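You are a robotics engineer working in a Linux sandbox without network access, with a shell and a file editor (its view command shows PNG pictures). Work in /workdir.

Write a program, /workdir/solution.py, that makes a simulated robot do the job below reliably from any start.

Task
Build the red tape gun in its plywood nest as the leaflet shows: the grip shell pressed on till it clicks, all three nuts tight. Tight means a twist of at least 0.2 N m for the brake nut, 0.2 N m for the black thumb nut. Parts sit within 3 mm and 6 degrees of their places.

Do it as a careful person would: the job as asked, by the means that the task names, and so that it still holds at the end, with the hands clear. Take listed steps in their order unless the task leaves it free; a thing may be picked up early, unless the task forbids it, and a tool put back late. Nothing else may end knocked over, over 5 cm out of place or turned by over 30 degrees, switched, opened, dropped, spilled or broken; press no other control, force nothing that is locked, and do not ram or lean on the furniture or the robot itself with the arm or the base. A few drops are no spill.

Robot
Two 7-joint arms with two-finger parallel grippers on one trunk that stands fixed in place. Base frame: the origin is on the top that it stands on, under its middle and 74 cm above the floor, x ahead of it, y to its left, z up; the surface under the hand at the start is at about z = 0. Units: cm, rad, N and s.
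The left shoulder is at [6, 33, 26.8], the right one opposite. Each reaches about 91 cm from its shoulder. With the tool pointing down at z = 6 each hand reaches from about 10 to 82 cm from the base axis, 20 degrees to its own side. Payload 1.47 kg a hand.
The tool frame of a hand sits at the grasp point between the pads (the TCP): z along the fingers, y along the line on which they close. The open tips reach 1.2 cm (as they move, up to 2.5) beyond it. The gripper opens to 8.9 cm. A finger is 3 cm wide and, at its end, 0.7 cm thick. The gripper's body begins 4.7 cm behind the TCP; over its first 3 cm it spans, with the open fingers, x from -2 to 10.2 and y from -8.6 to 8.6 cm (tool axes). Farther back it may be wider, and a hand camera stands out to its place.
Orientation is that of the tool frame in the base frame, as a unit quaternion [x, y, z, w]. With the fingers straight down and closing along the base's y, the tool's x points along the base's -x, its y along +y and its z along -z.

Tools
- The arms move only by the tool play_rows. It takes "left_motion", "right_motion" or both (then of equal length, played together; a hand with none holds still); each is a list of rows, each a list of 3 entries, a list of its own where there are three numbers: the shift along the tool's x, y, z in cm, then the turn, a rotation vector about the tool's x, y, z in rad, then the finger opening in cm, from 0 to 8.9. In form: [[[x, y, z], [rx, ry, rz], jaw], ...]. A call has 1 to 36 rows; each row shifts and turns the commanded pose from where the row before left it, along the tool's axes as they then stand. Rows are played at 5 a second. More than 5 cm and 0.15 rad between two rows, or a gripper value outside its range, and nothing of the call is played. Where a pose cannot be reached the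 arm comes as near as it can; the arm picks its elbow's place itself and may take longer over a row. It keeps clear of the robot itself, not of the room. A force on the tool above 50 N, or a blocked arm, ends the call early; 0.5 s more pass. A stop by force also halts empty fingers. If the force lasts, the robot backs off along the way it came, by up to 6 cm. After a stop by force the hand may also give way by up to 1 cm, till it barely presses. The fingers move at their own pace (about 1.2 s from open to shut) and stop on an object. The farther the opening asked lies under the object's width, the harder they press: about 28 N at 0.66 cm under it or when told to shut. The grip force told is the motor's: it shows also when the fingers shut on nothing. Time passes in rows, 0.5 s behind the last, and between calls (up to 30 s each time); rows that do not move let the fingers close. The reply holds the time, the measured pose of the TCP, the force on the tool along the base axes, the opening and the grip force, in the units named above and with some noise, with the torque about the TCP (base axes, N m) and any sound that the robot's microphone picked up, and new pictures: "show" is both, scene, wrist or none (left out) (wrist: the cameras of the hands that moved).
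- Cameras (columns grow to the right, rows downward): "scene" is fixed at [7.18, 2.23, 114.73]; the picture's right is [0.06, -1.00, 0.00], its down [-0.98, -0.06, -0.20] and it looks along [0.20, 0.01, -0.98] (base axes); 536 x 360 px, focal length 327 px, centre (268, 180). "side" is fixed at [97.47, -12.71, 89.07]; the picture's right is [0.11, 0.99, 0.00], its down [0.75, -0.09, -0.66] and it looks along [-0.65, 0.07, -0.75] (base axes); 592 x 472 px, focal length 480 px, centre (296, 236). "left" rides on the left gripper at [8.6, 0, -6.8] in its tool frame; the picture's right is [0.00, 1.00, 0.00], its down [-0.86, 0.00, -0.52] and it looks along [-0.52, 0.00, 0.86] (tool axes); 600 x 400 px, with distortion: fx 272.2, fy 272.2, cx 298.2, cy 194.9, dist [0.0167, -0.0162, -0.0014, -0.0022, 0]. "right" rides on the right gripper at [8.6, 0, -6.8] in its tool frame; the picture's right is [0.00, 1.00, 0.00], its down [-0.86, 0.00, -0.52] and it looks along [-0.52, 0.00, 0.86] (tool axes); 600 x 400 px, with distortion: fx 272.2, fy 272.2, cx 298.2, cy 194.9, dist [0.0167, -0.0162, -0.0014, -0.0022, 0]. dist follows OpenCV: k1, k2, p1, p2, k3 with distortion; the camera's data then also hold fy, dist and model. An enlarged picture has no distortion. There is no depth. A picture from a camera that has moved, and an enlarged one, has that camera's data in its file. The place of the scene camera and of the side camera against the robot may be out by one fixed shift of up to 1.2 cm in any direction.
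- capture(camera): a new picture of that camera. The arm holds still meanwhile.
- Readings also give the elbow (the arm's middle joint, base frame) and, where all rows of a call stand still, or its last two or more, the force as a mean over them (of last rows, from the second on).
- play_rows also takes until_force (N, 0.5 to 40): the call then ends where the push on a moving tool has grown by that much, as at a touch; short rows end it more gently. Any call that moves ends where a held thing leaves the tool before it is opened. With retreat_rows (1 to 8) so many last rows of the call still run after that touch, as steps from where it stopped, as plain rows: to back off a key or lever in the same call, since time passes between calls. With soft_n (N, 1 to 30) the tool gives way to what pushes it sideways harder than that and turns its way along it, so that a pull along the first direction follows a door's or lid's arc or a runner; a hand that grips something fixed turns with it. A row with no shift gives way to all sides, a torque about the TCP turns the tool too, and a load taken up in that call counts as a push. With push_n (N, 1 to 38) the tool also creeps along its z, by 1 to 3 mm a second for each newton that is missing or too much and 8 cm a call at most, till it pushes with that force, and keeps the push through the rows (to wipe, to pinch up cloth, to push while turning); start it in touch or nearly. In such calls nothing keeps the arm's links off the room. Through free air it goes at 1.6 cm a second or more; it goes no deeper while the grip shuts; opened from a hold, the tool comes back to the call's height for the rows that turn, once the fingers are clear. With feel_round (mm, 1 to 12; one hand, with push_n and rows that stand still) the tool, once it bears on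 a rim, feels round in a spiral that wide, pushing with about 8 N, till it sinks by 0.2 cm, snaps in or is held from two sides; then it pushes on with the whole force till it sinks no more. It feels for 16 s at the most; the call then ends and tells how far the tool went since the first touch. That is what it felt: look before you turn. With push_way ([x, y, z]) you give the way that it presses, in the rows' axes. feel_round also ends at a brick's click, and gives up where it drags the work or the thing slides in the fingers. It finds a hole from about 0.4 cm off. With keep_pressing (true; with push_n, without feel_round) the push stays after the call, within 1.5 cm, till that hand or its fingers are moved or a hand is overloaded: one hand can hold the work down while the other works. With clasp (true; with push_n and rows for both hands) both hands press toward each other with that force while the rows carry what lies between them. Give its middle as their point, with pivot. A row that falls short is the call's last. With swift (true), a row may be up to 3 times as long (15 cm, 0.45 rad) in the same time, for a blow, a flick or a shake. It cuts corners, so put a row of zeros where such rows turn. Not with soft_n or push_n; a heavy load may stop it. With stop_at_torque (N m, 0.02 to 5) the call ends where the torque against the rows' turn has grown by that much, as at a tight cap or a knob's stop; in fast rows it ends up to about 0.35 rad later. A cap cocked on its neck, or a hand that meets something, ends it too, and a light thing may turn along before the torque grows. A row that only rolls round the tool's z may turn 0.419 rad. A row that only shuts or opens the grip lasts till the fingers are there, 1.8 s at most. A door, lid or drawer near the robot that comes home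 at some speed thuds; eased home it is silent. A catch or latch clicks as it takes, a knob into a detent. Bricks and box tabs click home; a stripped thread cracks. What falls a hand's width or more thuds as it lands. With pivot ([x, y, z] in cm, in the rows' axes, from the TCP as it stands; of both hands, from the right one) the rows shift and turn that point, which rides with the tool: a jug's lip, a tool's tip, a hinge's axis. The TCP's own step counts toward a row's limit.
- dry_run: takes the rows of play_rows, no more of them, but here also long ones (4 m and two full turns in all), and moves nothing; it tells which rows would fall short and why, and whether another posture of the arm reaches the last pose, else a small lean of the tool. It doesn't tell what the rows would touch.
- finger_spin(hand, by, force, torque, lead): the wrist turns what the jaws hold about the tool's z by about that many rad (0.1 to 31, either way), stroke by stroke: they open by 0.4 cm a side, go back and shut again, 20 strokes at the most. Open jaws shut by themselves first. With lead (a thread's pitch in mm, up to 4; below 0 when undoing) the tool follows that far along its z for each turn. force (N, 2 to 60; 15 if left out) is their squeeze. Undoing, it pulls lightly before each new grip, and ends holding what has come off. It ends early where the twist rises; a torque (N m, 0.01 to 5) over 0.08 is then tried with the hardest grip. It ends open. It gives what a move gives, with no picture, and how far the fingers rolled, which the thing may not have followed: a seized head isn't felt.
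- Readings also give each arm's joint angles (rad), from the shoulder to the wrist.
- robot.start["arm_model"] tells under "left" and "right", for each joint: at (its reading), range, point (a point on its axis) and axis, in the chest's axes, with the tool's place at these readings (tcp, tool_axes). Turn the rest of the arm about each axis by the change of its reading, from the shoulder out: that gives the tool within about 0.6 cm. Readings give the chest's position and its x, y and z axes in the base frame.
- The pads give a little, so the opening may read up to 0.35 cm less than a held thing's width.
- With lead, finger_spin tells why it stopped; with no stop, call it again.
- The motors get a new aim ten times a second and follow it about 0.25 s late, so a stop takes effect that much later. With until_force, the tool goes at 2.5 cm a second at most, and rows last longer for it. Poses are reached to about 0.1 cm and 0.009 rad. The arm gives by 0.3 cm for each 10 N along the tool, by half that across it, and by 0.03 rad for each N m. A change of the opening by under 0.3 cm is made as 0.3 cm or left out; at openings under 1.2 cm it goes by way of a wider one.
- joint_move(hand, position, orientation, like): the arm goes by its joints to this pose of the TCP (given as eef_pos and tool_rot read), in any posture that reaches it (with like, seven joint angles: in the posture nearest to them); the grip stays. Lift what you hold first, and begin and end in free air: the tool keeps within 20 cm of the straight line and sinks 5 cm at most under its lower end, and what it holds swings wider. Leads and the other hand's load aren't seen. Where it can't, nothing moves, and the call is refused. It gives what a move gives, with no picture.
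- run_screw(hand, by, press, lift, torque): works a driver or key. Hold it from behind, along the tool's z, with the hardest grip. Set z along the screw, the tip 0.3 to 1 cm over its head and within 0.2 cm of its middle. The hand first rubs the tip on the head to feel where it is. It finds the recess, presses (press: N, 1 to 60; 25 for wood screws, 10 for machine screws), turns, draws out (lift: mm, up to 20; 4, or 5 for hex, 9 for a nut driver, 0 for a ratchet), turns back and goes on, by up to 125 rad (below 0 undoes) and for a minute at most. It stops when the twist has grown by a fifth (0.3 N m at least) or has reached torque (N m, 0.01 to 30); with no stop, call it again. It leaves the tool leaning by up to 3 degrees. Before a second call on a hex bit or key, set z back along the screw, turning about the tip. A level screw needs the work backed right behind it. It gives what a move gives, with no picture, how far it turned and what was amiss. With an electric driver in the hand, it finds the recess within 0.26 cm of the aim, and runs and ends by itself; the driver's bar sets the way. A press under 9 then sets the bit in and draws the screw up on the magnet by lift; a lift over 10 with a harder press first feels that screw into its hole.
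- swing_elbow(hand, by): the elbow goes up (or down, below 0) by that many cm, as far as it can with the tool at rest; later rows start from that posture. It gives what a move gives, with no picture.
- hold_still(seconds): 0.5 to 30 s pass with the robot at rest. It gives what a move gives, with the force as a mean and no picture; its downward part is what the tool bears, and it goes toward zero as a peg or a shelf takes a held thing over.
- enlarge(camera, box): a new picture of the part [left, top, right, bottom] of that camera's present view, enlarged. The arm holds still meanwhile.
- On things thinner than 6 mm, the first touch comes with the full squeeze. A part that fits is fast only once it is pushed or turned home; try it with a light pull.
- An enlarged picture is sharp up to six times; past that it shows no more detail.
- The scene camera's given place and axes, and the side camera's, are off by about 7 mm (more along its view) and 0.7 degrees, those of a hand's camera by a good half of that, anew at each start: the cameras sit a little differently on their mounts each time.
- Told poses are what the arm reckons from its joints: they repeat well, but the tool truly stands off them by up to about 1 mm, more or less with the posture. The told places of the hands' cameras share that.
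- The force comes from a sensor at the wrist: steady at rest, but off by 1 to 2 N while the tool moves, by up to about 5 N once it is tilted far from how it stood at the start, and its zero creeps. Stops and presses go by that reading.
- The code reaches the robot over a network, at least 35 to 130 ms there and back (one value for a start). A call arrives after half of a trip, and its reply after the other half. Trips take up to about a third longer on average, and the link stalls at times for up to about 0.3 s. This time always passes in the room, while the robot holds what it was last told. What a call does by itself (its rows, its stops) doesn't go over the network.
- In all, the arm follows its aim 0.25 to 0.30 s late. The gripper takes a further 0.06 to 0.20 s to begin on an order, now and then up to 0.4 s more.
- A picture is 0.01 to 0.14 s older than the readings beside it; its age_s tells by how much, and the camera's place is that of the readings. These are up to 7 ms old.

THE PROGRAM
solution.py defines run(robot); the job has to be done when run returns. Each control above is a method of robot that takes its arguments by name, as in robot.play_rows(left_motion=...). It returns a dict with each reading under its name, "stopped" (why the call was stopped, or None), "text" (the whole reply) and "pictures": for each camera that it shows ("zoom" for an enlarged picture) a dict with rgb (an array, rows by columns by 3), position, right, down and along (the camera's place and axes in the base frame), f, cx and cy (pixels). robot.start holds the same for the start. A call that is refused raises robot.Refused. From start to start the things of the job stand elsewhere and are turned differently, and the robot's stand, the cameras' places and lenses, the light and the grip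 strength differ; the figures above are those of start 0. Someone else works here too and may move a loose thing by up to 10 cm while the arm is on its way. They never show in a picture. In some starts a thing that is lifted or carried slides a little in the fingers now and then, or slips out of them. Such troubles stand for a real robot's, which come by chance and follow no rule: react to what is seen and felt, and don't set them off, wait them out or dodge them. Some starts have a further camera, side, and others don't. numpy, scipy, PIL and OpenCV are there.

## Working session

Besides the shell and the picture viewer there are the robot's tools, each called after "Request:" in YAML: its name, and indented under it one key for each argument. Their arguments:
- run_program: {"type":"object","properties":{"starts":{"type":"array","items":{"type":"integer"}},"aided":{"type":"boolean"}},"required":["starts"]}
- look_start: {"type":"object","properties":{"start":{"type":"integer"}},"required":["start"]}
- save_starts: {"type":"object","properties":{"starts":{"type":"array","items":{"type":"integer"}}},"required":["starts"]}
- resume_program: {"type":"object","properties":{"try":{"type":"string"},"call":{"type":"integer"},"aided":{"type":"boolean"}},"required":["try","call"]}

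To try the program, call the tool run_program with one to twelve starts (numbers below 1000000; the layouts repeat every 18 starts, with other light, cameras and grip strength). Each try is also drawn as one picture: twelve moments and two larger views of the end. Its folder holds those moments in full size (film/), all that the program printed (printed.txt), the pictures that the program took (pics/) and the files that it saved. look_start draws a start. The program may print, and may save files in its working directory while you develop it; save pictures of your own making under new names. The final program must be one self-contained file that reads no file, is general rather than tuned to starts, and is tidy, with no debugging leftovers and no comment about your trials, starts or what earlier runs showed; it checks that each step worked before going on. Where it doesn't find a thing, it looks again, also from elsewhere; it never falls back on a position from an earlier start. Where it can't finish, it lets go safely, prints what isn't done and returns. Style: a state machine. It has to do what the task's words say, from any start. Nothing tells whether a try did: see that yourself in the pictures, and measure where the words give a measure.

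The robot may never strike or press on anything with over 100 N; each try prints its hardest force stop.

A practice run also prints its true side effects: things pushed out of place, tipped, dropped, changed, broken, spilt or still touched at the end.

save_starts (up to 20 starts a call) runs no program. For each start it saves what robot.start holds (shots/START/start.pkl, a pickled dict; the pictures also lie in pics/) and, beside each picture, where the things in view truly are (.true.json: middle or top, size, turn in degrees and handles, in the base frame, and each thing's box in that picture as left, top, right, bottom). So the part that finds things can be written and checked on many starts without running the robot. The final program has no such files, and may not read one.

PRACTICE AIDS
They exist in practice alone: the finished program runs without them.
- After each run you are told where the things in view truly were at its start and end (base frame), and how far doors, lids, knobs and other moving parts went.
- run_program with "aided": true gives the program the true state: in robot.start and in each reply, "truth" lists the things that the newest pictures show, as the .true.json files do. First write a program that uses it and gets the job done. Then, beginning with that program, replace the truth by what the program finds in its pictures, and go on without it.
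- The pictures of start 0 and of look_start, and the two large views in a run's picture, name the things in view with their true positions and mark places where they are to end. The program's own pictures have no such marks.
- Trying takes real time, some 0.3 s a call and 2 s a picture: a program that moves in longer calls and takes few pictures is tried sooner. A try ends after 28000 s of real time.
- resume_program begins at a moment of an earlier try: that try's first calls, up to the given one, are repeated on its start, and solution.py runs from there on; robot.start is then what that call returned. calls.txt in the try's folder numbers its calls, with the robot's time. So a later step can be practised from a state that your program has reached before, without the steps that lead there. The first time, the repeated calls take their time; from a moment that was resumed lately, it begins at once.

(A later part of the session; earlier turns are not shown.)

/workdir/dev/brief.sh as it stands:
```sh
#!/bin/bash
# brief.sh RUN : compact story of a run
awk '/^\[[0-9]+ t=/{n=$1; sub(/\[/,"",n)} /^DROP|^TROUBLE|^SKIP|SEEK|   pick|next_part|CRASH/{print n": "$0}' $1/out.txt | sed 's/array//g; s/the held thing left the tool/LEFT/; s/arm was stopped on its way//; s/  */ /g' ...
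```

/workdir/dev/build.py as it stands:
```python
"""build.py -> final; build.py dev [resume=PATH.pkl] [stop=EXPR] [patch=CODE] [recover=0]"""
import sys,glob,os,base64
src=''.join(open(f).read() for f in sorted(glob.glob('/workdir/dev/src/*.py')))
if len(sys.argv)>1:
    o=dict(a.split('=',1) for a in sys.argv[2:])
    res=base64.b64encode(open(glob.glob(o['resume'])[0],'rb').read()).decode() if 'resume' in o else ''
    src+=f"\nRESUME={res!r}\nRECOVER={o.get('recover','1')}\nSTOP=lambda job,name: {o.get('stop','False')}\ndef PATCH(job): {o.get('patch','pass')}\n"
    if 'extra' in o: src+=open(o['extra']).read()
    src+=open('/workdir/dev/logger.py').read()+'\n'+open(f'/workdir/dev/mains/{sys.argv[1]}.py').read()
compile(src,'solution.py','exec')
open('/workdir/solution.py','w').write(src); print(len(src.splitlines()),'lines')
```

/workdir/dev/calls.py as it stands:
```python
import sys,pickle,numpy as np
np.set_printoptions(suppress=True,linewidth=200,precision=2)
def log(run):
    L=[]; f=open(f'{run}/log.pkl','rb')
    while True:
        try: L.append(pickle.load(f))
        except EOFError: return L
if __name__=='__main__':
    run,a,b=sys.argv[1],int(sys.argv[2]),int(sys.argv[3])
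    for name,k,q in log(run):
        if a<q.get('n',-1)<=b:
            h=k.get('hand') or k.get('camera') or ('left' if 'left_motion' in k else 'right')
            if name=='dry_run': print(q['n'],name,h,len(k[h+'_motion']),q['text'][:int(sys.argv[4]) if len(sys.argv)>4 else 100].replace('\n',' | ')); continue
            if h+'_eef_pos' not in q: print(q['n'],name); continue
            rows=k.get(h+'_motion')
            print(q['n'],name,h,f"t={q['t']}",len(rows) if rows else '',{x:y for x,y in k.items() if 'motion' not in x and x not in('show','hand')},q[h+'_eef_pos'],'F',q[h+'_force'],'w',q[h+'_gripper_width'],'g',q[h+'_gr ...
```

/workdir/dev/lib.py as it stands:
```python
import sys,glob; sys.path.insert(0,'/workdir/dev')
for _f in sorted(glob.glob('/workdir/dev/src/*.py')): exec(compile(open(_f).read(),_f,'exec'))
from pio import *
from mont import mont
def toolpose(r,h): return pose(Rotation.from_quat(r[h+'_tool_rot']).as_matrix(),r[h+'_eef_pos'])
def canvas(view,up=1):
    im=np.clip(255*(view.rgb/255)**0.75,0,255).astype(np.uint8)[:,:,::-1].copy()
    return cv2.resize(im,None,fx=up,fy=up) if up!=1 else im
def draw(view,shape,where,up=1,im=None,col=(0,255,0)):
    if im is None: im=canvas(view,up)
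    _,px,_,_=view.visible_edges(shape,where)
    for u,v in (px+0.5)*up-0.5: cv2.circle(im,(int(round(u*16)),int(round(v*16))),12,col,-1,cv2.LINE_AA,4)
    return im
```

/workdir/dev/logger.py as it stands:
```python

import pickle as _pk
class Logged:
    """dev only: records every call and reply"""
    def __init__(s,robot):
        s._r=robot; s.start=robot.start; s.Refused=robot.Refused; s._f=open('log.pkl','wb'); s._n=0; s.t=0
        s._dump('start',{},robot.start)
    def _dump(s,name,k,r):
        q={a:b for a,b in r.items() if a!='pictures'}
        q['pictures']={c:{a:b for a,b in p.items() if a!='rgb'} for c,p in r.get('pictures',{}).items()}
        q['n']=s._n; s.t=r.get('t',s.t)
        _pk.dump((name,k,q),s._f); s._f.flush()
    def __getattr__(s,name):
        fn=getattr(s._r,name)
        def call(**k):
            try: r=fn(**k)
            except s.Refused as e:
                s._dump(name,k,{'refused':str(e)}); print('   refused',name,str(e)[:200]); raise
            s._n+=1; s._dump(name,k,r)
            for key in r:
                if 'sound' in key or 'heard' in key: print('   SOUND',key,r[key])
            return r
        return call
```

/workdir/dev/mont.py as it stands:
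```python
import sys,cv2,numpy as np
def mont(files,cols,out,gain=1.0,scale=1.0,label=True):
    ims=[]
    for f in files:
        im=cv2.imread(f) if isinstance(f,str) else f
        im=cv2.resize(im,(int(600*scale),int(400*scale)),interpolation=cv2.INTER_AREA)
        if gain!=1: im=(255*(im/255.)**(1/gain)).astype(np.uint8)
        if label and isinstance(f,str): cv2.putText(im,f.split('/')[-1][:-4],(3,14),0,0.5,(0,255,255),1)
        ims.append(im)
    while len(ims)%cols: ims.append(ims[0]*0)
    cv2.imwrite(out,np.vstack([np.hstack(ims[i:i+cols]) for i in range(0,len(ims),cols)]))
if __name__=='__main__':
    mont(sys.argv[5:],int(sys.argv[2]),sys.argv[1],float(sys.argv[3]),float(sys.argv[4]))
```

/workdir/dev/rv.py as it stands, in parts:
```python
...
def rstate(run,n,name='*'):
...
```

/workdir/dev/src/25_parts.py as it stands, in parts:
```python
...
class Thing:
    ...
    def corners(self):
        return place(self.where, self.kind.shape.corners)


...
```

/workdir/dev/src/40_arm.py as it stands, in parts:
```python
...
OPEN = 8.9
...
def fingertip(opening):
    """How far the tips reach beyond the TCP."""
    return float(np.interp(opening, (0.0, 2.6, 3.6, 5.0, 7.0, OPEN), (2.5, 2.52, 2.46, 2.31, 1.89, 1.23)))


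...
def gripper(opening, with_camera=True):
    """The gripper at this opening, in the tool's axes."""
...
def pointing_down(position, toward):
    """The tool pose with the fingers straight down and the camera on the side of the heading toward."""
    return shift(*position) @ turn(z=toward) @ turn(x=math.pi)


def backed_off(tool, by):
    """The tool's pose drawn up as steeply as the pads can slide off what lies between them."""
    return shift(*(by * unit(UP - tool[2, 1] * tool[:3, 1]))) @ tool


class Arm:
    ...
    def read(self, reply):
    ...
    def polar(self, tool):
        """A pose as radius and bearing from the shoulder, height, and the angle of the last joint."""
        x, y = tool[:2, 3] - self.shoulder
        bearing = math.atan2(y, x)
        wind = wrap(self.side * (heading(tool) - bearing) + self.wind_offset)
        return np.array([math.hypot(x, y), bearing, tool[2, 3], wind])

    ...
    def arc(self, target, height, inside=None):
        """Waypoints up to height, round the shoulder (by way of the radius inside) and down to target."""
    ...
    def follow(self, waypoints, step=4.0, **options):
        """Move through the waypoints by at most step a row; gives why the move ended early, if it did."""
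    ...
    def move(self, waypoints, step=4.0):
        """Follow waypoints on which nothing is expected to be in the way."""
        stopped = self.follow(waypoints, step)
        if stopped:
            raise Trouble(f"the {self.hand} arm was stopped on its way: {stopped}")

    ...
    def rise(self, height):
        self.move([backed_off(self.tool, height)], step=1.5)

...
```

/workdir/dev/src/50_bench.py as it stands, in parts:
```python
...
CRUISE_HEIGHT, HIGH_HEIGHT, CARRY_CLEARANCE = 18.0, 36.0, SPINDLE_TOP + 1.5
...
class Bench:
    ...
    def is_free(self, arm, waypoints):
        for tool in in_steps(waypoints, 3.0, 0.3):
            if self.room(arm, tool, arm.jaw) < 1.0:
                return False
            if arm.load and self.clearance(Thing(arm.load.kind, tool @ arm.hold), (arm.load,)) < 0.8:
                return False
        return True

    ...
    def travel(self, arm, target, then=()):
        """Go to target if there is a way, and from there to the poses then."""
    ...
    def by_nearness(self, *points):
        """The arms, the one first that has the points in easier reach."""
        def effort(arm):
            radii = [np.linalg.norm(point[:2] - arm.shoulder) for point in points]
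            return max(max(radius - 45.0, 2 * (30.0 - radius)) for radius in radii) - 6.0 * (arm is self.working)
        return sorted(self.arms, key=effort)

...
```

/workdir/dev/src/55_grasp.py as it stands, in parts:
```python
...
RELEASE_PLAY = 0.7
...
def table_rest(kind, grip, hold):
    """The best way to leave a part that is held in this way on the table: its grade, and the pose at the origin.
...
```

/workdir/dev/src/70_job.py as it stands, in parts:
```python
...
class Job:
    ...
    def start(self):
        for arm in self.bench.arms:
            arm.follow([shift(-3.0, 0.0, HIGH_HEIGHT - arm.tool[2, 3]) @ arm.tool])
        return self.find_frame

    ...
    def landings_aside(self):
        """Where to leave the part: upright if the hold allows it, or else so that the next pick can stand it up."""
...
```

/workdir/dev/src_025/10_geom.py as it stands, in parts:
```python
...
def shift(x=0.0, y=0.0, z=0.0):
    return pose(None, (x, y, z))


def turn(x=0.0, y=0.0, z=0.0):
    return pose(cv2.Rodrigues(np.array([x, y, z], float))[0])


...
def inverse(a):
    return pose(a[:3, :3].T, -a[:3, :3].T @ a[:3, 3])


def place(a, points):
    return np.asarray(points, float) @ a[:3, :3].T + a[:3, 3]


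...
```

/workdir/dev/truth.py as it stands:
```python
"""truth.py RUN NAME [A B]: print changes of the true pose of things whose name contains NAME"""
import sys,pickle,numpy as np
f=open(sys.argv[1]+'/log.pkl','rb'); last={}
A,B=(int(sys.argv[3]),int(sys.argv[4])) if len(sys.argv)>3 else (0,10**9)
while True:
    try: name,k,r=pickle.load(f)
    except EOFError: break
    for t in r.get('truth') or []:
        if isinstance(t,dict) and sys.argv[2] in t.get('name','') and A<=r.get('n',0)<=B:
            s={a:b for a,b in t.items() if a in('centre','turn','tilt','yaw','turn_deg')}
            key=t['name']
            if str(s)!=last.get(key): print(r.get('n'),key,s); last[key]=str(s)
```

```bash
cd /workdir; cat > dev/t_down.py <<'E'
exec(open('/workdir/dev/rv.py').read())
import time
j=rstate(sys.argv[1],int(sys.argv[2]),'set_down'); arm=j.arm; part=j.part; grip=j.pick.grip
print(part.kind.name,'tool',arm.tool[:3,3].round(1),arm.tool[:3,2].round(2),'hold up in tool',arm.hold[:3,2].round(2),arm.hold[:3,3].round(2))
g,rest=table_rest(part.kind,grip,arm.hold); print('grade',g,'rest up',rest[2,:3].round(2),rest[:3,3].round(2))
tool=rest@inverse(arm.hold); print('tool z',tool[:3,2].round(2),tool[:3,3].round(2),'lowest',Thing(gripper(round(min(OPEN,grip.width+RELEASE_PLAY),1)),tool).corners[:,2].min())
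t=time.time()
for i,l in enumerate(itertools.islice(j.landings_aside(),int(sys.argv[3]))):
    tool=backed_off(l.where@inverse(arm.hold),l.drop)
    wp=arm.arc(shift(z=1.5)@tool,CRUISE_HEIGHT)
    print(i,place(l.where,part.kind.middle).round(1),l.where[2,:3].round(2),'drop',round(l.drop,2),'tool',tool[:3,2].round(2),'free',j.bench.is_free(arm,wp[:-1]),f'{time.time()-t:.1f}s')
print('end',time.time()-t)
E
python dev/t_down.py runs/026_start12 495 5; awk '/^\[483 /,/^\[502 /' runs/026_start12/out.txt | cut -c1-200 | head -40; dev/brief.sh runs/026_start0 | sed -n 1,40p
```

```text
grip shell tool [ 24.4 -10.2   9.7] [-0. -0. -1.] hold up in tool [-0.  1.  0.] [-2.09 -0.88  0.97]
grade 1 rest up [-0.15 -0.81  0.56] [0.   0.72 1.92]
tool z [ 0.18 -0.56 -0.81] [1.89 0.75 3.51] lowest 0.14317734856054143
end 0.0034313201904296875
[483 t=982.4 cpu=291] approach grip shell
   pick left w=1.75 tilt=3.14 aside=0.00 overlap=2.90 tcp=[ 24.2 -10.    2.7] -> set_down
[488 t=1015.0 cpu=302] locate grip shell
   fit grip shell v129 s=0.31 d=[ 0.08 -0.21  0.01] r=[ 0.     0.    -0.005]
   fit grip shell v130 s=0.30 d=[-0.    0.11  0.01] r=[-0. -0. -0.]
[491 t=1016.2 cpu=302] grasp grip shell
[495 t=1023.6 cpu=302] set_down grip shell
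   fit grip shell v131 s=0.32 d=[-0.03 -0.06 -0.01] r=[-0.005  0.     0.004]
   fit grip shell v131 s=0.40 d=[ 0.02 -0.08 -0.13] r=[0.004 0.021 0.009]
TROUBLE grip shell set_down there is no free spot for the grip shell
Trouble in set_down: there is no free spot for the grip shell
[496 t=1023.6 cpu=302] recover grip shell
[497 t=1025.6 cpu=302] set_down grip shell
   fit grip shell v132 s=0.32 d=[-0.04 -0.06 -0.01] r=[-0.004 -0.006  0.005]
   fit grip shell v132 s=0.37 d=[ 0.02 -0.08 -0.15] r=[0.008 0.005 0.009]
TROUBLE grip shell set_down there is no free spot for the grip shell
Trouble in set_down: there is no free spot for the grip shell
[498 t=1025.6 cpu=302] recover grip shell
[499 t=1026.8 cpu=302] carry grip shell
[499 t=1026.8 cpu=302] set_down grip shell
   fit grip shell v133 s=0.32 d=[-0.03 -0.07 -0.01] r=[-0.004 -0.006  0.006]
   fit grip shell v133 s=0.38 d=[ 0.02 -0.08 -0.16] r=[0.006 0.008 0.009]
TROUBLE grip shell set_down there is no free spot for the grip shell
Trouble in set_down: there is no free spot for the grip shell
[500 t=1026.8 cpu=302] recover grip shell
[501 t=1027.9 cpu=303] set_down grip shell
   fit grip shell v134 s=0.31 d=[-0.04 -0.06 -0.01] r=[-0.004 -0.006  0.005]
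   fit grip shell v134 s=0.39 d=[ 0.01 -0.08 -0.16] r=[0.009 0.004 0.009]
TROUBLE grip shell set_down there is no free spot for the grip shell
Trouble in set_down: there is no free spot for the grip shell
[502 t=1027.9 cpu=303] give_up grip shell
123: pick right w=3.40 tilt=0.00 aside=0.00 overlap=1.12 tcp=[ 29.4 -34.8 2.9] -> carry
132: DROP grip shell carry 6 18 [ 35.4 -21. 13.4]
132: TROUBLE grip shell carry the right : LEFT
137: SEEK grip shell believed (([ 34.9, -37.6, 1. ]), ([0. , 0.08, 1. ])) truth [([34.8, -37.7, 0.9], 0)]
155: pick right w=3.40 tilt=0.00 aside=0.00 overlap=1.12 tcp=[ 34.2 -35.7 3. ] -> carry
164: DROP grip shell carry 23 26 [32.6 -7.3 8.4]
164: TROUBLE grip shell carry the right : LEFT
169: SEEK grip shell believed (([38.9, -5.2, 2.3]), ([-0. , 0.01, -1. ])) truth [([38.9, -5.2, 2.3], 180)]
187: pick left w=3.40 tilt=4.14 aside=0.50 overlap=1.42 tcp=[39.5 -4. 4.1] -> set_down
198: TROUBLE grip shell set_down there is no free spot for the grip shell
200: TROUBLE grip shell set_down there is no free spot for the grip shell
202: TROUBLE grip shell set_down there is no free spot for the grip shell
204: TROUBLE grip shell set_down there is no free spot for the grip shell
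205: SKIPPED grip shell
211: pick left w=1.10 tilt=0.00 aside=0.00 overlap=1.92 tcp=[65.5 26.1 5.5] -> carry
220: DROP tape wiper carry 19 36 [28.2 12.8 18. ]
220: TROUBLE tape wiper carry the left : LEFT
225: SEEK tape wiper believed (([30.5, 15.4, 3.5]), ([-0., 0., 1.])) truth [([30.4, 15.5, 3.5], 0)]
243: pick left w=1.10 tilt=0.00 aside=0.00 overlap=1.92 tcp=[31.1 17.3 6.5] -> carry
252: DROP tape wiper carry 4 18 [37.4 5.4 16. ]
252: TROUBLE tape wiper carry the left : LEFT
257: SEEK tape wiper believed (([35.5, 11.7, 1.4]), ([-0.09, -1. , -0. ])) truth [([35.5, 11.7, 1.6], 90)]
275: pick left w=5.00 tilt=0.09 aside=0.00 overlap=1.02 tcp=[36. 13.6 3.4] -> set_down
290: SEEK tape wiper believed (([34.5, 9.2, 1.3]), ([-0.21, -0.98, 0. ])) truth [([34.5, 9.2, 1.4], 90)]
308: pick left w=6.80 tilt=-0.77 aside=0.00 overlap=0.52 tcp=[36. 8.8 3.2] -> set_down
311: pick left w=6.80 tilt=1.27 aside=0.00 overlap=0.72 tcp=[35.8 8.8 3.1] -> set_down
326: SEEK tape wiper believed (([16.3, 5.1, 0.4]), ([-0.09, 1. , 0. ])) truth [([16.4, 5.0, 0.3], 90)]
345: pick right w=5.00 tilt=0.09 aside=0.00 overlap=1.02 tcp=[17.6 3.6 2.4] -> set_down
362: SEEK tape wiper believed (([ 56. , -36.1, 0.4]), ([-0.1, 1. , -0. ])) truth [([56.0, -36.1, 0.3], 90)]
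380: pick right w=5.00 tilt=0.10 aside=0.00 overlap=1.02 tcp=[ 54.1 -36.1 2.4] -> set_down
395: SEEK tape wiper believed (([13.9, 8.9, 0.5]), ([-0.09, 1. , -0. ])) truth [([13.9, 8.8, 0.3], 90)]
414: pick right w=5.00 tilt=0.09 aside=0.00 overlap=1.02 tcp=[13.9 6.9 2.4] -> set_down
429: SEEK tape wiper believed (([ 56. , -36.2, 0.5]), ([-0.09, 1. , -0. ])) truth [([56.0, -36.2, 0.3], 90)]
447: pick right w=5.00 tilt=0.09 aside=0.00 overlap=1.02 tcp=[ 54.1 -36.2 2.4] -> set_down
462: SEEK tape wiper believed (([14. , 9. , 0.4]), ([-0.1 , 0.99, 0. ])) truth [([14.0, 9.0, 0.3], 90)]
481: pick right w=5.00 tilt=0.10 aside=0.00 overlap=1.02 tcp=[14. 7. 2.4] -> set_down
496: SEEK tape wiper believed (([ 56.1, -36.2, 0.4]), ([-0.1 , 0.99, -0. ])) truth [([56.0, -36.2, 0.3], 90)]
514: pick right w=5.00 tilt=0.10 aside=0.00 overlap=1.02 tcp=[ 54.1 -36.2 2.4] -> set_down
529: SEEK tape wiper believed (([13.9, 8.9, 0.5]), ([-0.09, 1. , 0. ])) truth [([13.9, 8.8, 0.3], 90)]
548: pick right w=5.00 tilt=0.09 aside=0.00 overlap=1.02 tcp=[13.9 6.9 2.4] -> set_down
```

```bash
cd /workdir; ls runs/026_start15/st_*set_down* | tr '\n' ' '; ls runs/026_start0/st_*set_down* | tr '\n' ' '; echo; for a in "026_start15 540" "026_start15 574" "026_start0 354" "026_start0 389"; do set -- $a; echo == $a; python dev/t_down.py runs/$1 $2 4 2>&1 | tail -9; done
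```

```text
runs/026_start15/st_0414_set_down.pkl runs/026_start15/st_0507_set_down.pkl runs/026_start15/st_0540_set_down.pkl runs/026_start15/st_0574_set_down.pkl runs/026_start15/st_0608_set_down.pkl runs/026_start15/st_0642_set_down.pkl runs/026_start15/st_0676_set_down.pkl runs/026_start15/st_0710_set_down.pkl runs/026_start15/st_0744_set_down.pkl runs/026_start15/st_0778_set_down.pkl runs/026_start15/st_0812_set_down.pkl runs/026_start15/st_0816_set_down.pkl runs/026_start15/st_0849_set_down.pkl runs/026_start15/st_0883_set_down.pkl runs/026_start0/st_0198_set_down.pkl runs/026_start0/st_0200_set_down.pkl runs/026_start0/st_0202_set_down.pkl runs/026_start0/st_0204_set_down.pkl runs/026_start0/st_0284_set_down.pkl runs/026_start0/st_0320_set_down.pkl runs/026_start0/st_0356_set_down.pkl runs/026_start0/st_0389_set_down.pkl runs/026_start0/st_0423_set_down.pkl runs/026_start0/st_0456_set_down.pkl runs/026_start0/st_0490_set_down.pkl runs/026_start0/st_0523_set_down.pkl runs/026_start0/st_0557_set_down.pkl runs/026_start0/st_0590_set_down.pkl runs/026_start0/st_0624_set_down.pkl runs/026_start0/st_0657_set_down.pkl runs/026_start0/st_0691_set_down.pkl runs/026_start0/st_0765_set_down.pkl runs/026_start0/st_0837_set_down.pkl runs/026_start0/st_0874_set_down.pkl runs/026_start0/st_0995_set_down.pkl 
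== 026_start15 540
tape wiper tool [12.1  5.5  9.4] [-0.  0. -1.] hold up in tool [-0. -1. -0.] [-0.88  2.5   1.72]
grade 2 rest up [-0.08 -1.   -0.  ] [-2.81 -2.5   0.68]
tool z [ 0. -0. -1.] [-1.92 -0.    2.4 ] lowest 0.23862716321740196
0 [ 44.3 -13.6   1.9] [-0.08 -1.   -0.  ] drop 0.0 tool [ 0. -0. -1.] free True 23.2s
1 [ 56.  -59.2   0.5] [-0.08 -1.   -0.  ] drop 0.0 tool [ 0. -0. -1.] free False 30.0s
2 [ 56.  -59.2   0.5] [-0.08 -1.   -0.  ] drop 0.0 tool [ 0. -0. -1.] free False 30.0s
3 [ 56.  -59.2   0.5] [-0.08 -1.   -0.  ] drop 0.0 tool [ 0. -0. -1.] free False 30.0s
end 30.02600073814392
== 026_start15 574
tape wiper tool [ 54.1 -58.6   9.4] [ 0. -0. -1.] hold up in tool [ 0. -1.  0.] [-0.86  2.5   1.69]
grade 2 rest up [-0.1 -1.  -0. ] [-2.8  -2.5   0.71]
tool z [-0. -0. -1.] [-1.94 -0.    2.4 ] lowest 0.23831645811212798
0 [14.   6.8  0.4] [-0.1 -1.  -0. ] drop 0.0 tool [ 0. -0. -1.] free False 54.5s
1 [14.   6.8  0.4] [-0.1 -1.  -0. ] drop 0.0 tool [ 0. -0. -1.] free False 54.5s
2 [14.   6.8  0.4] [-0.1 -1.  -0. ] drop 0.0 tool [-0. -0. -1.] free False 54.5s
3 [14.   9.8  0.4] [-0.1 -1.  -0. ] drop 0.0 tool [ 0. -0. -1.] free False 54.6s
end 54.63099002838135
== 026_start0 354
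Traceback (most recent call last):
  File "/workdir/dev/t_down.py", line 3, in <module>
    j=rstate(sys.argv[1],int(sys.argv[2]),'set_down'); arm=j.arm; part=j.part; grip=j.pick.grip
  File "<string>", line 20, in rstate
IndexError: list index out of range
== 026_start0 389
tape wiper tool [ 54.1 -36.1   9.4] [ 0.    0.01 -1.  ] hold up in tool [-0.  1.  0.] [-0.84 -2.5   1.73]
grade 2 rest up [-0.1  1.  -0. ] [-2.8   2.5   0.71]
tool z [ 0. -0. -1.] [-1.96  0.    2.44] lowest 0.2819025728375628
0 [14.   8.8  0.4] [-0.1  1.  -0. ] drop 0.0 tool [ 0.  0. -1.] free True 51.3s
1 [14.   8.8  0.4] [-0.1  1.  -0. ] drop 0.0 tool [ 0.  0. -1.] free True 51.3s
2 [14.   8.8  0.4] [-0.1  1.  -0. ] drop 0.0 tool [ 0. -0. -1.] free True 51.3s
3 [14.   5.8  0.4] [-0.1  1.  -0. ] drop 0.0 tool [ 0.  0. -1.] free True 51.4s
end 51.44343686103821
```

```bash
cd /workdir; cat dev/exp/thin.py | head -40; ls dev/mains; for r in 020_start1 020_start3 023_start6 023_start9 024_start7 024_start14 024_start16; do awk '/^\[[0-9]+ t=/{s=$5" "$6} /fit frame/{sub(/s=/,"",$4); a[s]=a[s]" "$4} END{for(k in a) printf "%s:%s;",k,a[k]; print ""}' runs/$r/out.txt; done
```

```text
def exp(job):
    global THIN_MARGIN
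    for idx in (13,9):
        job.done=idx; job.choose_part()
        for margin in (0.12,-0.05,-0.05,0.15,-0.12,-0.05,0.05,-0.05):
            THIN_MARGIN=margin; job.troubles=job.approaches=0
            st=job.approach
            try:
                while st not in (job.carry,job.set_down):
                    NOW['state']=st.__name__; st=st()
                arm=job.arm; NOW['state']='exp'
                print('PICKED',job.part.kind.name,margin,'tips',round(job.pick.tool[2,3]-fingertip(job.pick.grip.width),2),'w',arm.width,arm.tool[:3,3].round(2))
                job.sight_load(); home=arm.tool
                for k in range(3):
                    arm.move([shift(0,0,6)@home,shift(-8,0,6)@home@turn(z=0.6),shift(0,0,6)@home,shift(0,0,-4)@home,home],step=3.0)
                job.sight_load(); print('KEPT w',arm.width)
                job.put_aside()
            except Trouble as e:
                print('TROUBLE',margin,str(e)[:100]); st=job.recover()
                while st!=job.approach: NOW['state']=st.__name__; st=st()
dev.py
probe.py
survey.py
brass washer: 0.45 0.40;side plate: 0.60 0.60;spacer sleeve: 0.56 0.53 0.49 0.52;tape roll: 0.37 0.40;brake spring: 0.45 0.47;tape wiper: 0.71 0.74;tape guide: 0.60 0.60;brake nut: 0.42 0.42;brake pad: 0.45 0.48;rubber roller: 0.53 0.53;tape hub: 0.43 0.46;black thumb: 0.45 0.51 0.52 0.51;grip shell: 0.55 0.55;
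brass washer: 0.34 0.37;side plate: 0.57 0.58;spacer sleeve: 0.53 0.52 0.66 0.65;tape roll: 0.39 0.39;brake spring: 0.36 0.43;tape wiper: 0.55 0.56;tape guide: 0.52 0.49;brake nut: 0.37 0.36;brake pad: 0.38 0.37;rubber roller: 0.44 0.40;tape hub: 0.39 0.39;black thumb: 0.27 0.25 0.51 0.47;grip shell: 0.47 0.42;
brass washer: 0.46 0.42;side plate: 0.71 0.69;spacer sleeve: 0.64 0.67 0.69 0.66;tape roll: 0.54 0.48;brake spring: 0.46 0.49;tape wiper: 0.70 0.71;tape guide: 0.69 0.70;brake nut: 0.45 0.38;brake pad: 0.56 0.57;rubber roller: 0.60 0.57;tape hub: 0.60 0.60;black thumb: 0.45 0.51 0.62 0.65;grip shell: 0.60 0.53;
brass washer: 0.58 0.47;side plate: 0.70 0.70;spacer sleeve: 0.57 0.58 0.66 0.65;tape roll: 0.62 0.61;brake spring: 0.61 0.64;tape wiper: 0.73 0.70;tape guide: 0.70 0.71;brake nut: 0.58 0.56;brake pad: 0.72 0.65;rubber roller: 0.67 0.67;tape hub: 0.69 0.62;black thumb: 0.52 0.50 0.61 0.64;grip shell: 0.63 0.62;
brass washer: 0.52 0.50;side plate: 0.70 0.71;spacer sleeve: 0.57 0.56 0.55 0.54;tape roll: 0.40 0.56;brake spring: 0.51 0.54;tape wiper: 0.71 0.73;tape guide: 0.76 0.72;brake nut: 0.52 0.49;brake pad: 0.58 0.60;rubber roller: 0.69 0.69;tape hub: 0.61 0.59;black thumb: 0.61 0.66 0.54 0.49;grip shell: 0.68 0.57;
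brass washer: 0.55 0.54;side plate: 0.65 0.65;spacer sleeve: 0.56 0.59 0.64 0.63;tape roll: 0.46 0.61;brake spring: 0.51 0.56;tape wiper: 0.66 0.69;tape guide: 0.55 0.56;brake nut: 0.53 0.42;brake pad: 0.57 0.57;rubber roller: 0.61 0.62;tape hub: 0.61 0.63;black thumb: 0.56 0.57 0.57 0.50;grip shell: 0.69 0.68 0.66 0.66;
brass washer: 0.53 0.38;side plate: 0.62 0.65;spacer sleeve: 0.55 0.56 0.57 0.56;tape roll: 0.28 0.47;brake spring: 0.50 0.52;tape wiper: 0.67 0.73;tape guide: 0.68 0.67;brake nut: 0.47 0.41;brake pad: 0.58 0.58;rubber roller: 0.66 0.62;tape hub: 0.64 0.61;black thumb: 0.60 0.60 0.56 0.61;grip shell: 0.66 0.69;
```

```bash
cd /workdir; cat > dev/mains/drag.py <<'E'

np.set_printoptions(suppress=True,linewidth=200,precision=2)
def run(robot):
    bench=Bench(robot); T={t['name']:t for t in robot.start['truth']}
    t=T['grip shell']; c=np.array(t['centre']); print(t)
    arm=bench.by_nearness(c)[0]
    def truth():
        r=robot.capture(camera=arm.hand)
        t=[t for t in r['truth'] if t['name']=='grip shell'][0]; return np.array(t['centre']),math.radians(t['yaw']),t['tilt']
    yaw=math.radians(t['yaw'])
    arm.jaw=0.0
    bench.travel(arm,pointing_down((*c[:2],12),math.pi))
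    for jaw,force,d,rot in ((0.0,4.0,(3,0),0),(0.0,4.0,(-3,0),0),(1.5,4.0,(0,3),0),(1.5,8.0,(0,-3),0),(1.5,2.5,(3,0),0),(2.5,4.0,(-3,0),0.5)):
        c,yaw,_=truth()
        toward=min((yaw+math.pi/2,yaw-math.pi/2),key=lambda a:abs(arm.polar(pointing_down(c,a))[3]))
        arm.jaw=jaw
        tool=pointing_down((*c[:2],1.75+fingertip(jaw)),toward)
        arm.move([shift(z=3)@tool,shift(z=.6)@tool])
        arm.follow([shift(z=-0.3)@tool],step=0.25,until_force=3.0)
        a=arm.tool
        r=arm.follow([shift(*d)@a@turn(z=rot)],step=0.4,push_n=force)
        print('moved',(arm.tool-a)[:3,3],arm.force,r); arm.aim=arm.tool
        arm.rise(5.0)
        c2,y2,tl=truth(); print(jaw,force,d,rot,'shell moved',c2-c,round(y2-yaw,2),tl)
E
python dev/build.py drag
```

```text
2266 lines
```

Request:
run_program:
  starts: [0,11]
  aided: true

```text
start 0: the program crashed; ended at 10 s after 6 calls; force stops 0; side effects: none; picture: runs/027_start0/film.png
truly, at the start (base frame, cm): brake pad middle [27.5, 23.0, 2.0], turned -90.0 degrees; tape hub middle [18.5, -22.3, 2.0], turned 118.0 degrees; blue tape roll middle [25.2, -52.4, 2.4], turned -86.0 degrees; brake spring middle [12.7, -10.4, 0.6], turned 148.0 degrees; brass washer middle [27.5, 11.2, 2.0], turned -90.0 degrees; tape guide middle [22.2, -7.6, 2.5], turned 26.0 degrees; tape wiper middle [63.6, 25.7, 2.5], turned 176.0 degrees; rubber roller middle [47.8, -19.3, 2.5], turned -171.0 degrees; spacer sleeve middle [39.5, 29.0, 2.6], turned 145.0 degrees; spacer sleeve middle [22.2, -1.5, 2.6], turned -153.0 degrees; side plate middle [42.0, -35.4, 1.4], turned -105.0 degrees; brake nut middle [51.0, -50.6, 0.8], turned -79.0 degrees; black thumb nut middle [37.2, -55.4, 0.8], turned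 -158.0 degrees; black thumb nut middle [15.7, -45.7, 0.8], turned -65.0 degrees; grip shell middle [27.6, -35.7, 0.9], turned -155.0 degrees; peg board middle [35.8, 17.0, 1.2], turned -90.0 degrees
truly, at the end (base frame, cm): brake pad middle [27.5, 23.0, 2.0], turned -90.0 degrees; tape hub middle [18.5, -22.3, 2.0], turned 118.0 degrees; blue tape roll middle [25.2, -52.4, 2.4], turned -86.0 degrees; brake spring middle [12.7, -10.4, 0.6], turned 148.0 degrees; brass washer middle [27.5, 11.2, 2.0], turned -90.0 degrees; tape guide middle [22.2, -7.6, 2.5], turned 26.0 degrees; tape wiper middle [63.6, 25.7, 2.5], turned 176.0 degrees; rubber roller middle [47.8, -19.3, 2.5], turned -171.0 degrees; spacer sleeve middle [39.5, 29.0, 2.6], turned 145.0 degrees; spacer sleeve middle [22.2, -1.5, 2.6], turned -153.0 degrees; side plate middle [42.0, -35.4, 1.4], turned -105.0 degrees; brake nut middle [51.0, -50.6, 0.8], turned -79.0 degrees; black thumb nut middle [37.2, -55.4, 0.8], turned -158.0 degrees; black thumb nut middle [15.7, -45.7, 0.8], turned -65.0 degrees; grip shell middle [27.6, -35.7, 0.9], turned -155.0 degrees; plate rest middle [42.3, -35.6, 0.6], turned -105.0 degrees
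{'name': 'grip shell', 'centre': [27.6, -35.7, 0.9], 'size': [11.6, 3.4, 1.8], 'yaw': -155.0, 'tilt': 0, 'foot_top_z': [0.0, 1.8]}
Traceback (most recent call last):
  File "solution.py", line 2260, in run
    arm.move([shift(z=3)@tool,shift(z=.6)@tool])
    ~~~~~~~~^^^^^^^^^^^^^^^^^^^^^^^^^^^^^^^^^^^^
  File "solution.py", line 1079, in move
    raise Trouble(f"the {self.hand} arm was stopped on its way: {stopped}")
<run_path>.Trouble: the right arm was stopped on its way: right hand out of reach, approached as far as the arm can: row 7 (row 7: joint 2, 7 at its end (1 is at the shoulder); short by 0.3 cm and 0.087 rad)

start 11: the program ran to its end; ended at 55 s after 40 calls; force stops 0; side effects: none; picture: runs/027_start11/film.png
truly, at the start (base frame, cm): brake pad middle [28.7, 35.6, 2.0], turned -90.0 degrees; tape hub middle [20.9, -14.8, 2.0], turned -102.0 degrees; blue tape roll middle [27.6, -39.1, 2.4], turned -74.0 degrees; brake spring middle [18.0, 24.0, 0.6], turned -23.0 degrees; brass washer middle [28.7, 23.8, 2.0], turned -90.0 degrees; tape guide middle [48.0, 34.1, 3.5], turned -17.0 degrees; tape wiper middle [13.5, 7.8, 2.5], turned -50.0 degrees; rubber roller middle [22.4, 38.3, 2.5], turned -92.0 degrees; spacer sleeve middle [45.7, 44.1, 2.6], turned 108.0 degrees; spacer sleeve middle [33.1, 45.1, 2.6], turned 80.0 degrees; side plate middle [39.9, -23.1, 1.4], turned -122.0 degrees; brake nut middle [18.4, -3.5, 0.8], turned 4.0 degrees; black thumb nut middle [38.9, -38.3, 0.8], turned 15.0 degrees; black thumb nut middle [24.1, -29.0, 0.8], turned 0.0 degrees; grip shell middle [52.8, -39.6, 0.9], turned -25.0 degrees; tape gun frame middle [36.5, 4.1, 5.0], turned -90.0 degrees
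truly, at the end (base frame, cm): brake pad middle [28.7, 35.6, 2.0], turned -90.0 degrees; tape hub middle [20.9, -14.8, 2.0], turned -102.0 degrees; blue tape roll middle [27.6, -39.1, 2.4], turned -74.0 degrees; brake spring middle [18.0, 24.0, 0.6], turned -23.0 degrees; brass washer middle [28.7, 23.8, 2.0], turned -90.0 degrees; tape guide middle [48.0, 34.1, 3.5], turned -17.0 degrees; tape wiper middle [13.5, 7.8, 2.5], turned -50.0 degrees; rubber roller middle [22.4, 38.3, 2.5], turned -92.0 degrees; spacer sleeve middle [45.7, 44.1, 2.6], turned 108.0 degrees; spacer sleeve middle [33.1, 45.1, 2.6], turned 80.0 degrees; side plate middle [39.9, -23.1, 1.4], turned -122.0 degrees; brake nut middle [18.4, -3.5, 0.8], turned 4.0 degrees; black thumb nut middle [38.9, -38.3, 0.8], turned 15.0 degrees; black thumb nut middle [24.1, -29.0, 0.8], turned 0.0 degrees; grip shell middle [53.3, -39.6, 0.9], turned -44.0 degrees; long divider middle [40.0, -55.5, 3.9], turned -90.0 degrees
{'name': 'grip shell', 'centre': [52.8, -39.6, 0.9], 'size': [11.6, 3.4, 1.8], 'yaw': -25.0, 'tilt': 0, 'foot_top_z': [0.0, 1.8]}
moved [ 3.03 -0.01 -0.01] [-1.8  0.1  4.2] None
0.0 4.0 (3, 0) 0 shell moved [2.8 0.  0. ] 0.0 0
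moved [-2.92  0.01 -0.01] [ 1.1 -0.4  3.4] None
0.0 4.0 (-3, 0) 0 shell moved [-2.9  0.   0. ] 0.0 0
moved [0.08 2.98 0.  ] [-0.6 -1.   3.9] None
1.5 4.0 (0, 3) 0 shell moved [0.1 3.  0. ] 0.0 0
moved [ 0.13 -2.85  0.  ] [-1.9  2.7 10. ] None
1.5 8.0 (0, -3) 0 shell moved [ 0.1 -2.9  0. ] 0.0 0
moved [ 3.03 -0.03 -0.02] [-1.6 -0.6  3.8] None
1.5 2.5 (3, 0) 0 shell moved [3. 0. 0.] 0.0 0
moved [-2.98 -0.1   0.03] [ 0.6 -0.8  3.8] None
2.5 4.0 (-3, 0) 0.5 shell moved [-2.6 -0.1  0. ] -0.33 0
```

```bash
cd /workdir; python dev/truth.py runs/026_start12 "wiper" 640 700; python dev/calls.py runs/026_start12 645 688 100 | grep -v "enlarge\|dry_run" | cut -c1-200; awk '/^\[683 /,/^\[707 /' runs/026_start12/out.txt | cut -c1-200
```

```text
640 tape wiper {'centre': [44.4, 18.9, 1.9], 'yaw': 0.0, 'tilt': 90}
649 tape wiper {'centre': [45.6, 18.9, 8.8], 'yaw': 0.0, 'tilt': 90}
650 tape wiper {'centre': [45.6, 18.9, 8.7], 'yaw': 0.0, 'tilt': 90}
651 tape wiper {'centre': [45.6, 18.8, 8.7], 'yaw': 0.0, 'tilt': 90}
652 tape wiper {'centre': [14.1, -10.2, 4.1], 'yaw': 24.0, 'tilt': 1}
653 tape wiper {'centre': [14.1, -10.2, 2.5], 'yaw': 24.0, 'tilt': 1}
654 tape wiper {'centre': [14.1, -10.3, 2.5], 'yaw': 24.0, 'tilt': 0}
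685 tape wiper {'centre': [18.7, -12.9, 0.6], 'yaw': 39.0, 'tilt': 91}
686 tape wiper {'centre': [18.8, -12.8, 0.6], 'yaw': 38.0, 'tilt': 89}
687 tape wiper {'centre': [18.8, -12.8, 0.6], 'yaw': 39.0, 'tilt': 90}
646 play_rows left t=1461.6 2 {} [45.32, 20.35, 6.14] F [0.7, 0.5, -0.9] w 8.0 g 0.0 el [19.39, 35.91, 53.21]  
647 play_rows left t=1464.0 9 {'until_force': 5.0} [44.78, 20.34, 3.16] F [1.0, 0.1, -0.8] w 8.0 g 0.0 el [21.19, 36.4, 52.19]  
648 play_rows left t=1466.2 2 {} [44.77, 20.41, 3.15] F [1.0, 0.6, -0.4] w 6.72 g 28.0 el [21.19, 36.51, 52.1]  
649 play_rows left t=1468.0 6 {} [45.98, 20.39, 10.05] F [1.0, 0.7, -0.8] w 6.72 g 27.4 el [17.19, 35.31, 54.28]  
652 play_rows left t=1473.2 21 {} [15.05, -11.18, 5.55] F [0.0, -1.1, 3.5] w 6.72 g 26.9 el [22.81, 14.39, 42.79]  
653 play_rows left t=1475.6 9 {'until_force': 3.0} [15.07, -11.18, 3.97] F [0.1, -0.9, 3.1] w 6.72 g 27.1 el [22.98, 13.91, 42.1]  
654 play_rows left t=1477.0 2 {} [15.07, -11.18, 3.97] F [-0.2, -1.0, 3.5] w 7.52 g 0.1 el [22.98, 13.91, 42.1]  
655 play_rows left t=1478.9 6 {} [15.05, -11.19, 10.94] F [0.2, -0.8, 3.5] w 7.52 g 0.1 el [21.79, 15.6, 45.11]  
666 play_rows left t=1484.2 18 {} [16.24, -6.29, 25.94] F [0.5, -0.1, 0.2] w 7.52 g 0.2 el [-3.09, 31.5, 55.09]  
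669 play_rows left t=1485.6 3 {} [16.36, -6.35, 25.93] F [0.7, -0.2, 0.1] w 7.52 g 0.0 el [-2.78, 31.49, 55.2]  
672 play_rows left t=1489.8 17 {} [16.35, -13.89, 25.92] F [0.3, -0.2, 0.3] w 7.52 g 0.1 el [7.81, 27.51, 56.0]  
676 play_rows left t=1510.1 23 {} [10.33, -10.24, 17.46] F [0.4, -0.1, 0.4] w 7.52 g 0.1 el [5.1, 29.18, 56.31]  
679 play_rows left t=1517.5 33 {} [16.12, -7.17, 17.53] F [0.5, -0.3, 0.6] w 7.52 g 0.0 el [1.32, 29.91, 56.01]  
682 play_rows left t=1521.9 18 {} [16.08, -13.42, 17.54] F [0.3, 0.0, 0.0] w 7.52 g 0.1 el [10.4, 26.3, 55.49]  
685 play_rows left t=1534.2 19 {} [12.55, -11.61, 12.4] F [0.7, -0.1, 0.3] w 2.23 g 0.0 el [9.99, 25.8, 55.39]  
[683 t=1521.9 cpu=559] approach tape wiper
   pick left w=1.10 tilt=0.00 aside=0.00 overlap=1.92 tcp=[ 12.6 -11.6   5.5] -> carry
[685 t=1534.2 cpu=559] locate tape wiper
   fit tape wiper v178 s=0.02 d=[ 0.13 -0.03 -0.  ] r=[-0.     0.     0.014]
[686 t=1534.2 cpu=559] seek tape wiper
   confirm tape wiper [ 18.7 -13.    0.5] 0.65 (array([ 18.8, -12.9,   0.5]), array([-0.1 , -1.  , -0.01])) v184 7s
   search tape wiper (array([ 18.8, -12.9,   0.5]), 1.58) 21
   SEEK tape wiper believed (array([ 18.8, -12.9,   0.5]), array([-0.1 , -1.  , -0.01])) truth [([18.8, -12.8, 0.6], 90)]
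[707 t=1584.7 cpu=580] approach tape wiper
```

```bash
cd /workdir; dev/brief.sh runs/026_start11 | sed -n 1,40p; for r in runs/0{19,20,23,24,25,26}_start*; do echo -n "$r: "; ls $r | grep choose_part | head -1; done; cat dev/lib.py
```

```text
198: pick right w=3.40 tilt=-0.03 aside=0.00 overlap=1.12 tcp=[ 52.7 -39.5 3.5] -> carry
207: DROP grip shell carry 8 28 [ 52.2 -20.5 18. ]
207: TROUBLE grip shell carry the right : LEFT
212: SEEK grip shell believed (([ 53.4, -30.2, 0.9]), ([ 0. , -0.01, -1. ])) truth []
230: pick right w=3.40 tilt=-2.14 aside=0.50 overlap=1.40 tcp=[ 52.2 -30.5 2.7] -> set_down
239: TROUBLE grip shell set_down there is no free spot for the grip shell
247: SEEK grip shell believed (([ 52.3, -35.1, 0.9]), ([-0., -0., 1.])) truth [([52.3, -35.1, 0.9], 0)]
265: pick right w=3.40 tilt=0.00 aside=0.00 overlap=1.12 tcp=[ 52.3 -35.1 2.9] -> carry
274: DROP grip shell carry 8 28 [ 50.9 -17.7 18. ]
274: TROUBLE grip shell carry the right : LEFT
279: SEEK grip shell believed (([ 52.5, -21.2, 1. ]), ([0.01, 0.01, 1. ])) truth [([52.4, -21.2, 0.9], 0)]
297: pick right w=3.40 tilt=-0.01 aside=0.00 overlap=1.12 tcp=[ 52.5 -21.2 3. ] -> carry
306: DROP grip shell carry 13 23 [38.2 4.6 17.9]
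306: TROUBLE grip shell carry the right : LEFT
311: SEEK grip shell believed (([48.9, -5. , 0.9]), ([ 0. , -0.05, 1. ])) truth [([48.9, -5.0, 0.9], 0)]
334: TROUBLE grip shell approach no hand can take the grip shell
336: SEEK grip shell believed (([48.9, -5. , 0.9]), ([-0. , -0.06, 1. ])) truth [([48.9, -5.0, 0.9], 0)]
354: TROUBLE grip shell approach no hand can take the grip shell
356: SEEK grip shell believed (([48.9, -5. , 0.9]), ([-0. , 0.05, 1. ])) truth [([48.9, -5.0, 0.9], 0)]
374: TROUBLE grip shell approach no hand can take the grip shell
376: SEEK grip shell believed (([48.9, -5. , 0.8]), ([-0., -0., 1.])) truth [([48.9, -5.0, 0.9], 0)]
394: TROUBLE grip shell approach no hand can take the grip shell
394: SKIPPED grip shell
394: pick right w=1.10 tilt=0.00 aside=0.00 overlap=1.92 tcp=[11.8 8.8 5.5] -> carry
403: DROP tape wiper carry 8 17 [33.4 2.6 16.1]
403: TROUBLE tape wiper carry the right : LEFT
408: SEEK tape wiper believed (([19.3, 4.4, 0.4]), ([-0.09, 1. , 0. ])) truth [([19.3, 4.4, 0.3], 90)]
426: pick right w=5.00 tilt=3.05 aside=0.00 overlap=1.00 tcp=[18.7 6.3 2.4] -> set_down
441: SEEK tape wiper believed (([29.5, -9.5, 1.8]), ([-0.09, 1. , 0. ])) truth [([29.5, -9.5, 1.7], 90)]
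459: pick left w=6.80 tilt=-0.77 aside=0.00 overlap=1.40 tcp=[28.1 -9.7 3.3] -> set_down
488: SEEK tape wiper believed (([13.9, 8.8, 2.5]), ([ 0., -0., 1.])) truth [([14.0, 8.9, 2.5], 0)]
510: pick right w=1.10 tilt=-0.00 aside=0.00 overlap=1.92 tcp=[15.9 8.8 5.5] -> carry
519: DROP tape wiper carry 32 36 [40.7 -3. 15.9]
519: TROUBLE tape wiper carry the right : LEFT
524: SEEK tape wiper believed (([40.4, -2.5, 3.7]), ([0., 0., 1.])) truth [([40.4, -2.6, 3.7], 0)]
551: pick right w=1.10 tilt=-0.00 aside=-0.50 overlap=1.92 tcp=[38.3 -1.3 6.7] -> carry
580: [580 t=1397.9 cpu=658] next_part tape wiper
580: pick left w=1.10 tilt=0.00 aside=0.00 overlap=1.92 tcp=[47.2 34.1 6.5] -> carry
591: DROP tape guide carry 11 16 [41.1 1.5 16. ]
591: TROUBLE tape guide carry the left : LEFT
runs/019_start1: st_0174_choose_part.pkl
runs/019_start3: st_0170_choose_part.pkl
runs/019_start6: st_0328_choose_part.pkl
runs/019_start8: st_0201_choose_part.pkl
runs/020_start1: st_0195_choose_part.pkl
runs/020_start3: st_0321_choose_part.pkl
runs/020_start6: st_0197_choose_part.pkl
runs/020_start8: st_0225_choose_part.pkl
runs/023_start16: st_0196_choose_part.pkl
runs/023_start6: st_0198_choose_part.pkl
runs/023_start7: st_0162_choose_part.pkl
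runs/023_start9: st_0176_choose_part.pkl
runs/024_start13: st_0203_choose_part.pkl
runs/024_start14: st_0176_choose_part.pkl
runs/024_start16: st_0187_choose_part.pkl
runs/024_start7: st_0166_choose_part.pkl
runs/025_start10: st_0189_choose_part.pkl
runs/025_start2: st_0282_choose_part.pkl
runs/025_start4: st_0221_choose_part.pkl
runs/025_start5: st_0213_choose_part.pkl
runs/026_start0: st_0123_choose_part.pkl
runs/026_start11: st_0198_choose_part.pkl
runs/026_start12: st_0417_choose_part.pkl
runs/026_start15: st_0170_choose_part.pkl
import sys,glob; sys.path.insert(0,'/workdir/dev')
for _f in sorted(glob.glob('/workdir/dev/src/*.py')): exec(compile(open(_f).read(),_f,'exec'))
from pio import *
from mont import mont
def toolpose(r,h): return pose(Rotation.from_quat(r[h+'_tool_rot']).as_matrix(),r[h+'_eef_pos'])
def canvas(view,up=1):
    im=np.clip(255*(view.rgb/255)**0.75,0,255).astype(np.uint8)[:,:,::-1].copy()
    return cv2.resize(im,None,fx=up,fy=up) if up!=1 else im
def draw(view,shape,where,up=1,im=None,col=(0,255,0)):
    if im is None: im=canvas(view,up)
    _,px,_,_=view.visible_edges(shape,where)
    for u,v in (px+0.5)*up-0.5: cv2.circle(im,(int(round(u*16)),int(round(v*16))),12,col,-1,cv2.LINE_AA,4)
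    return im
```

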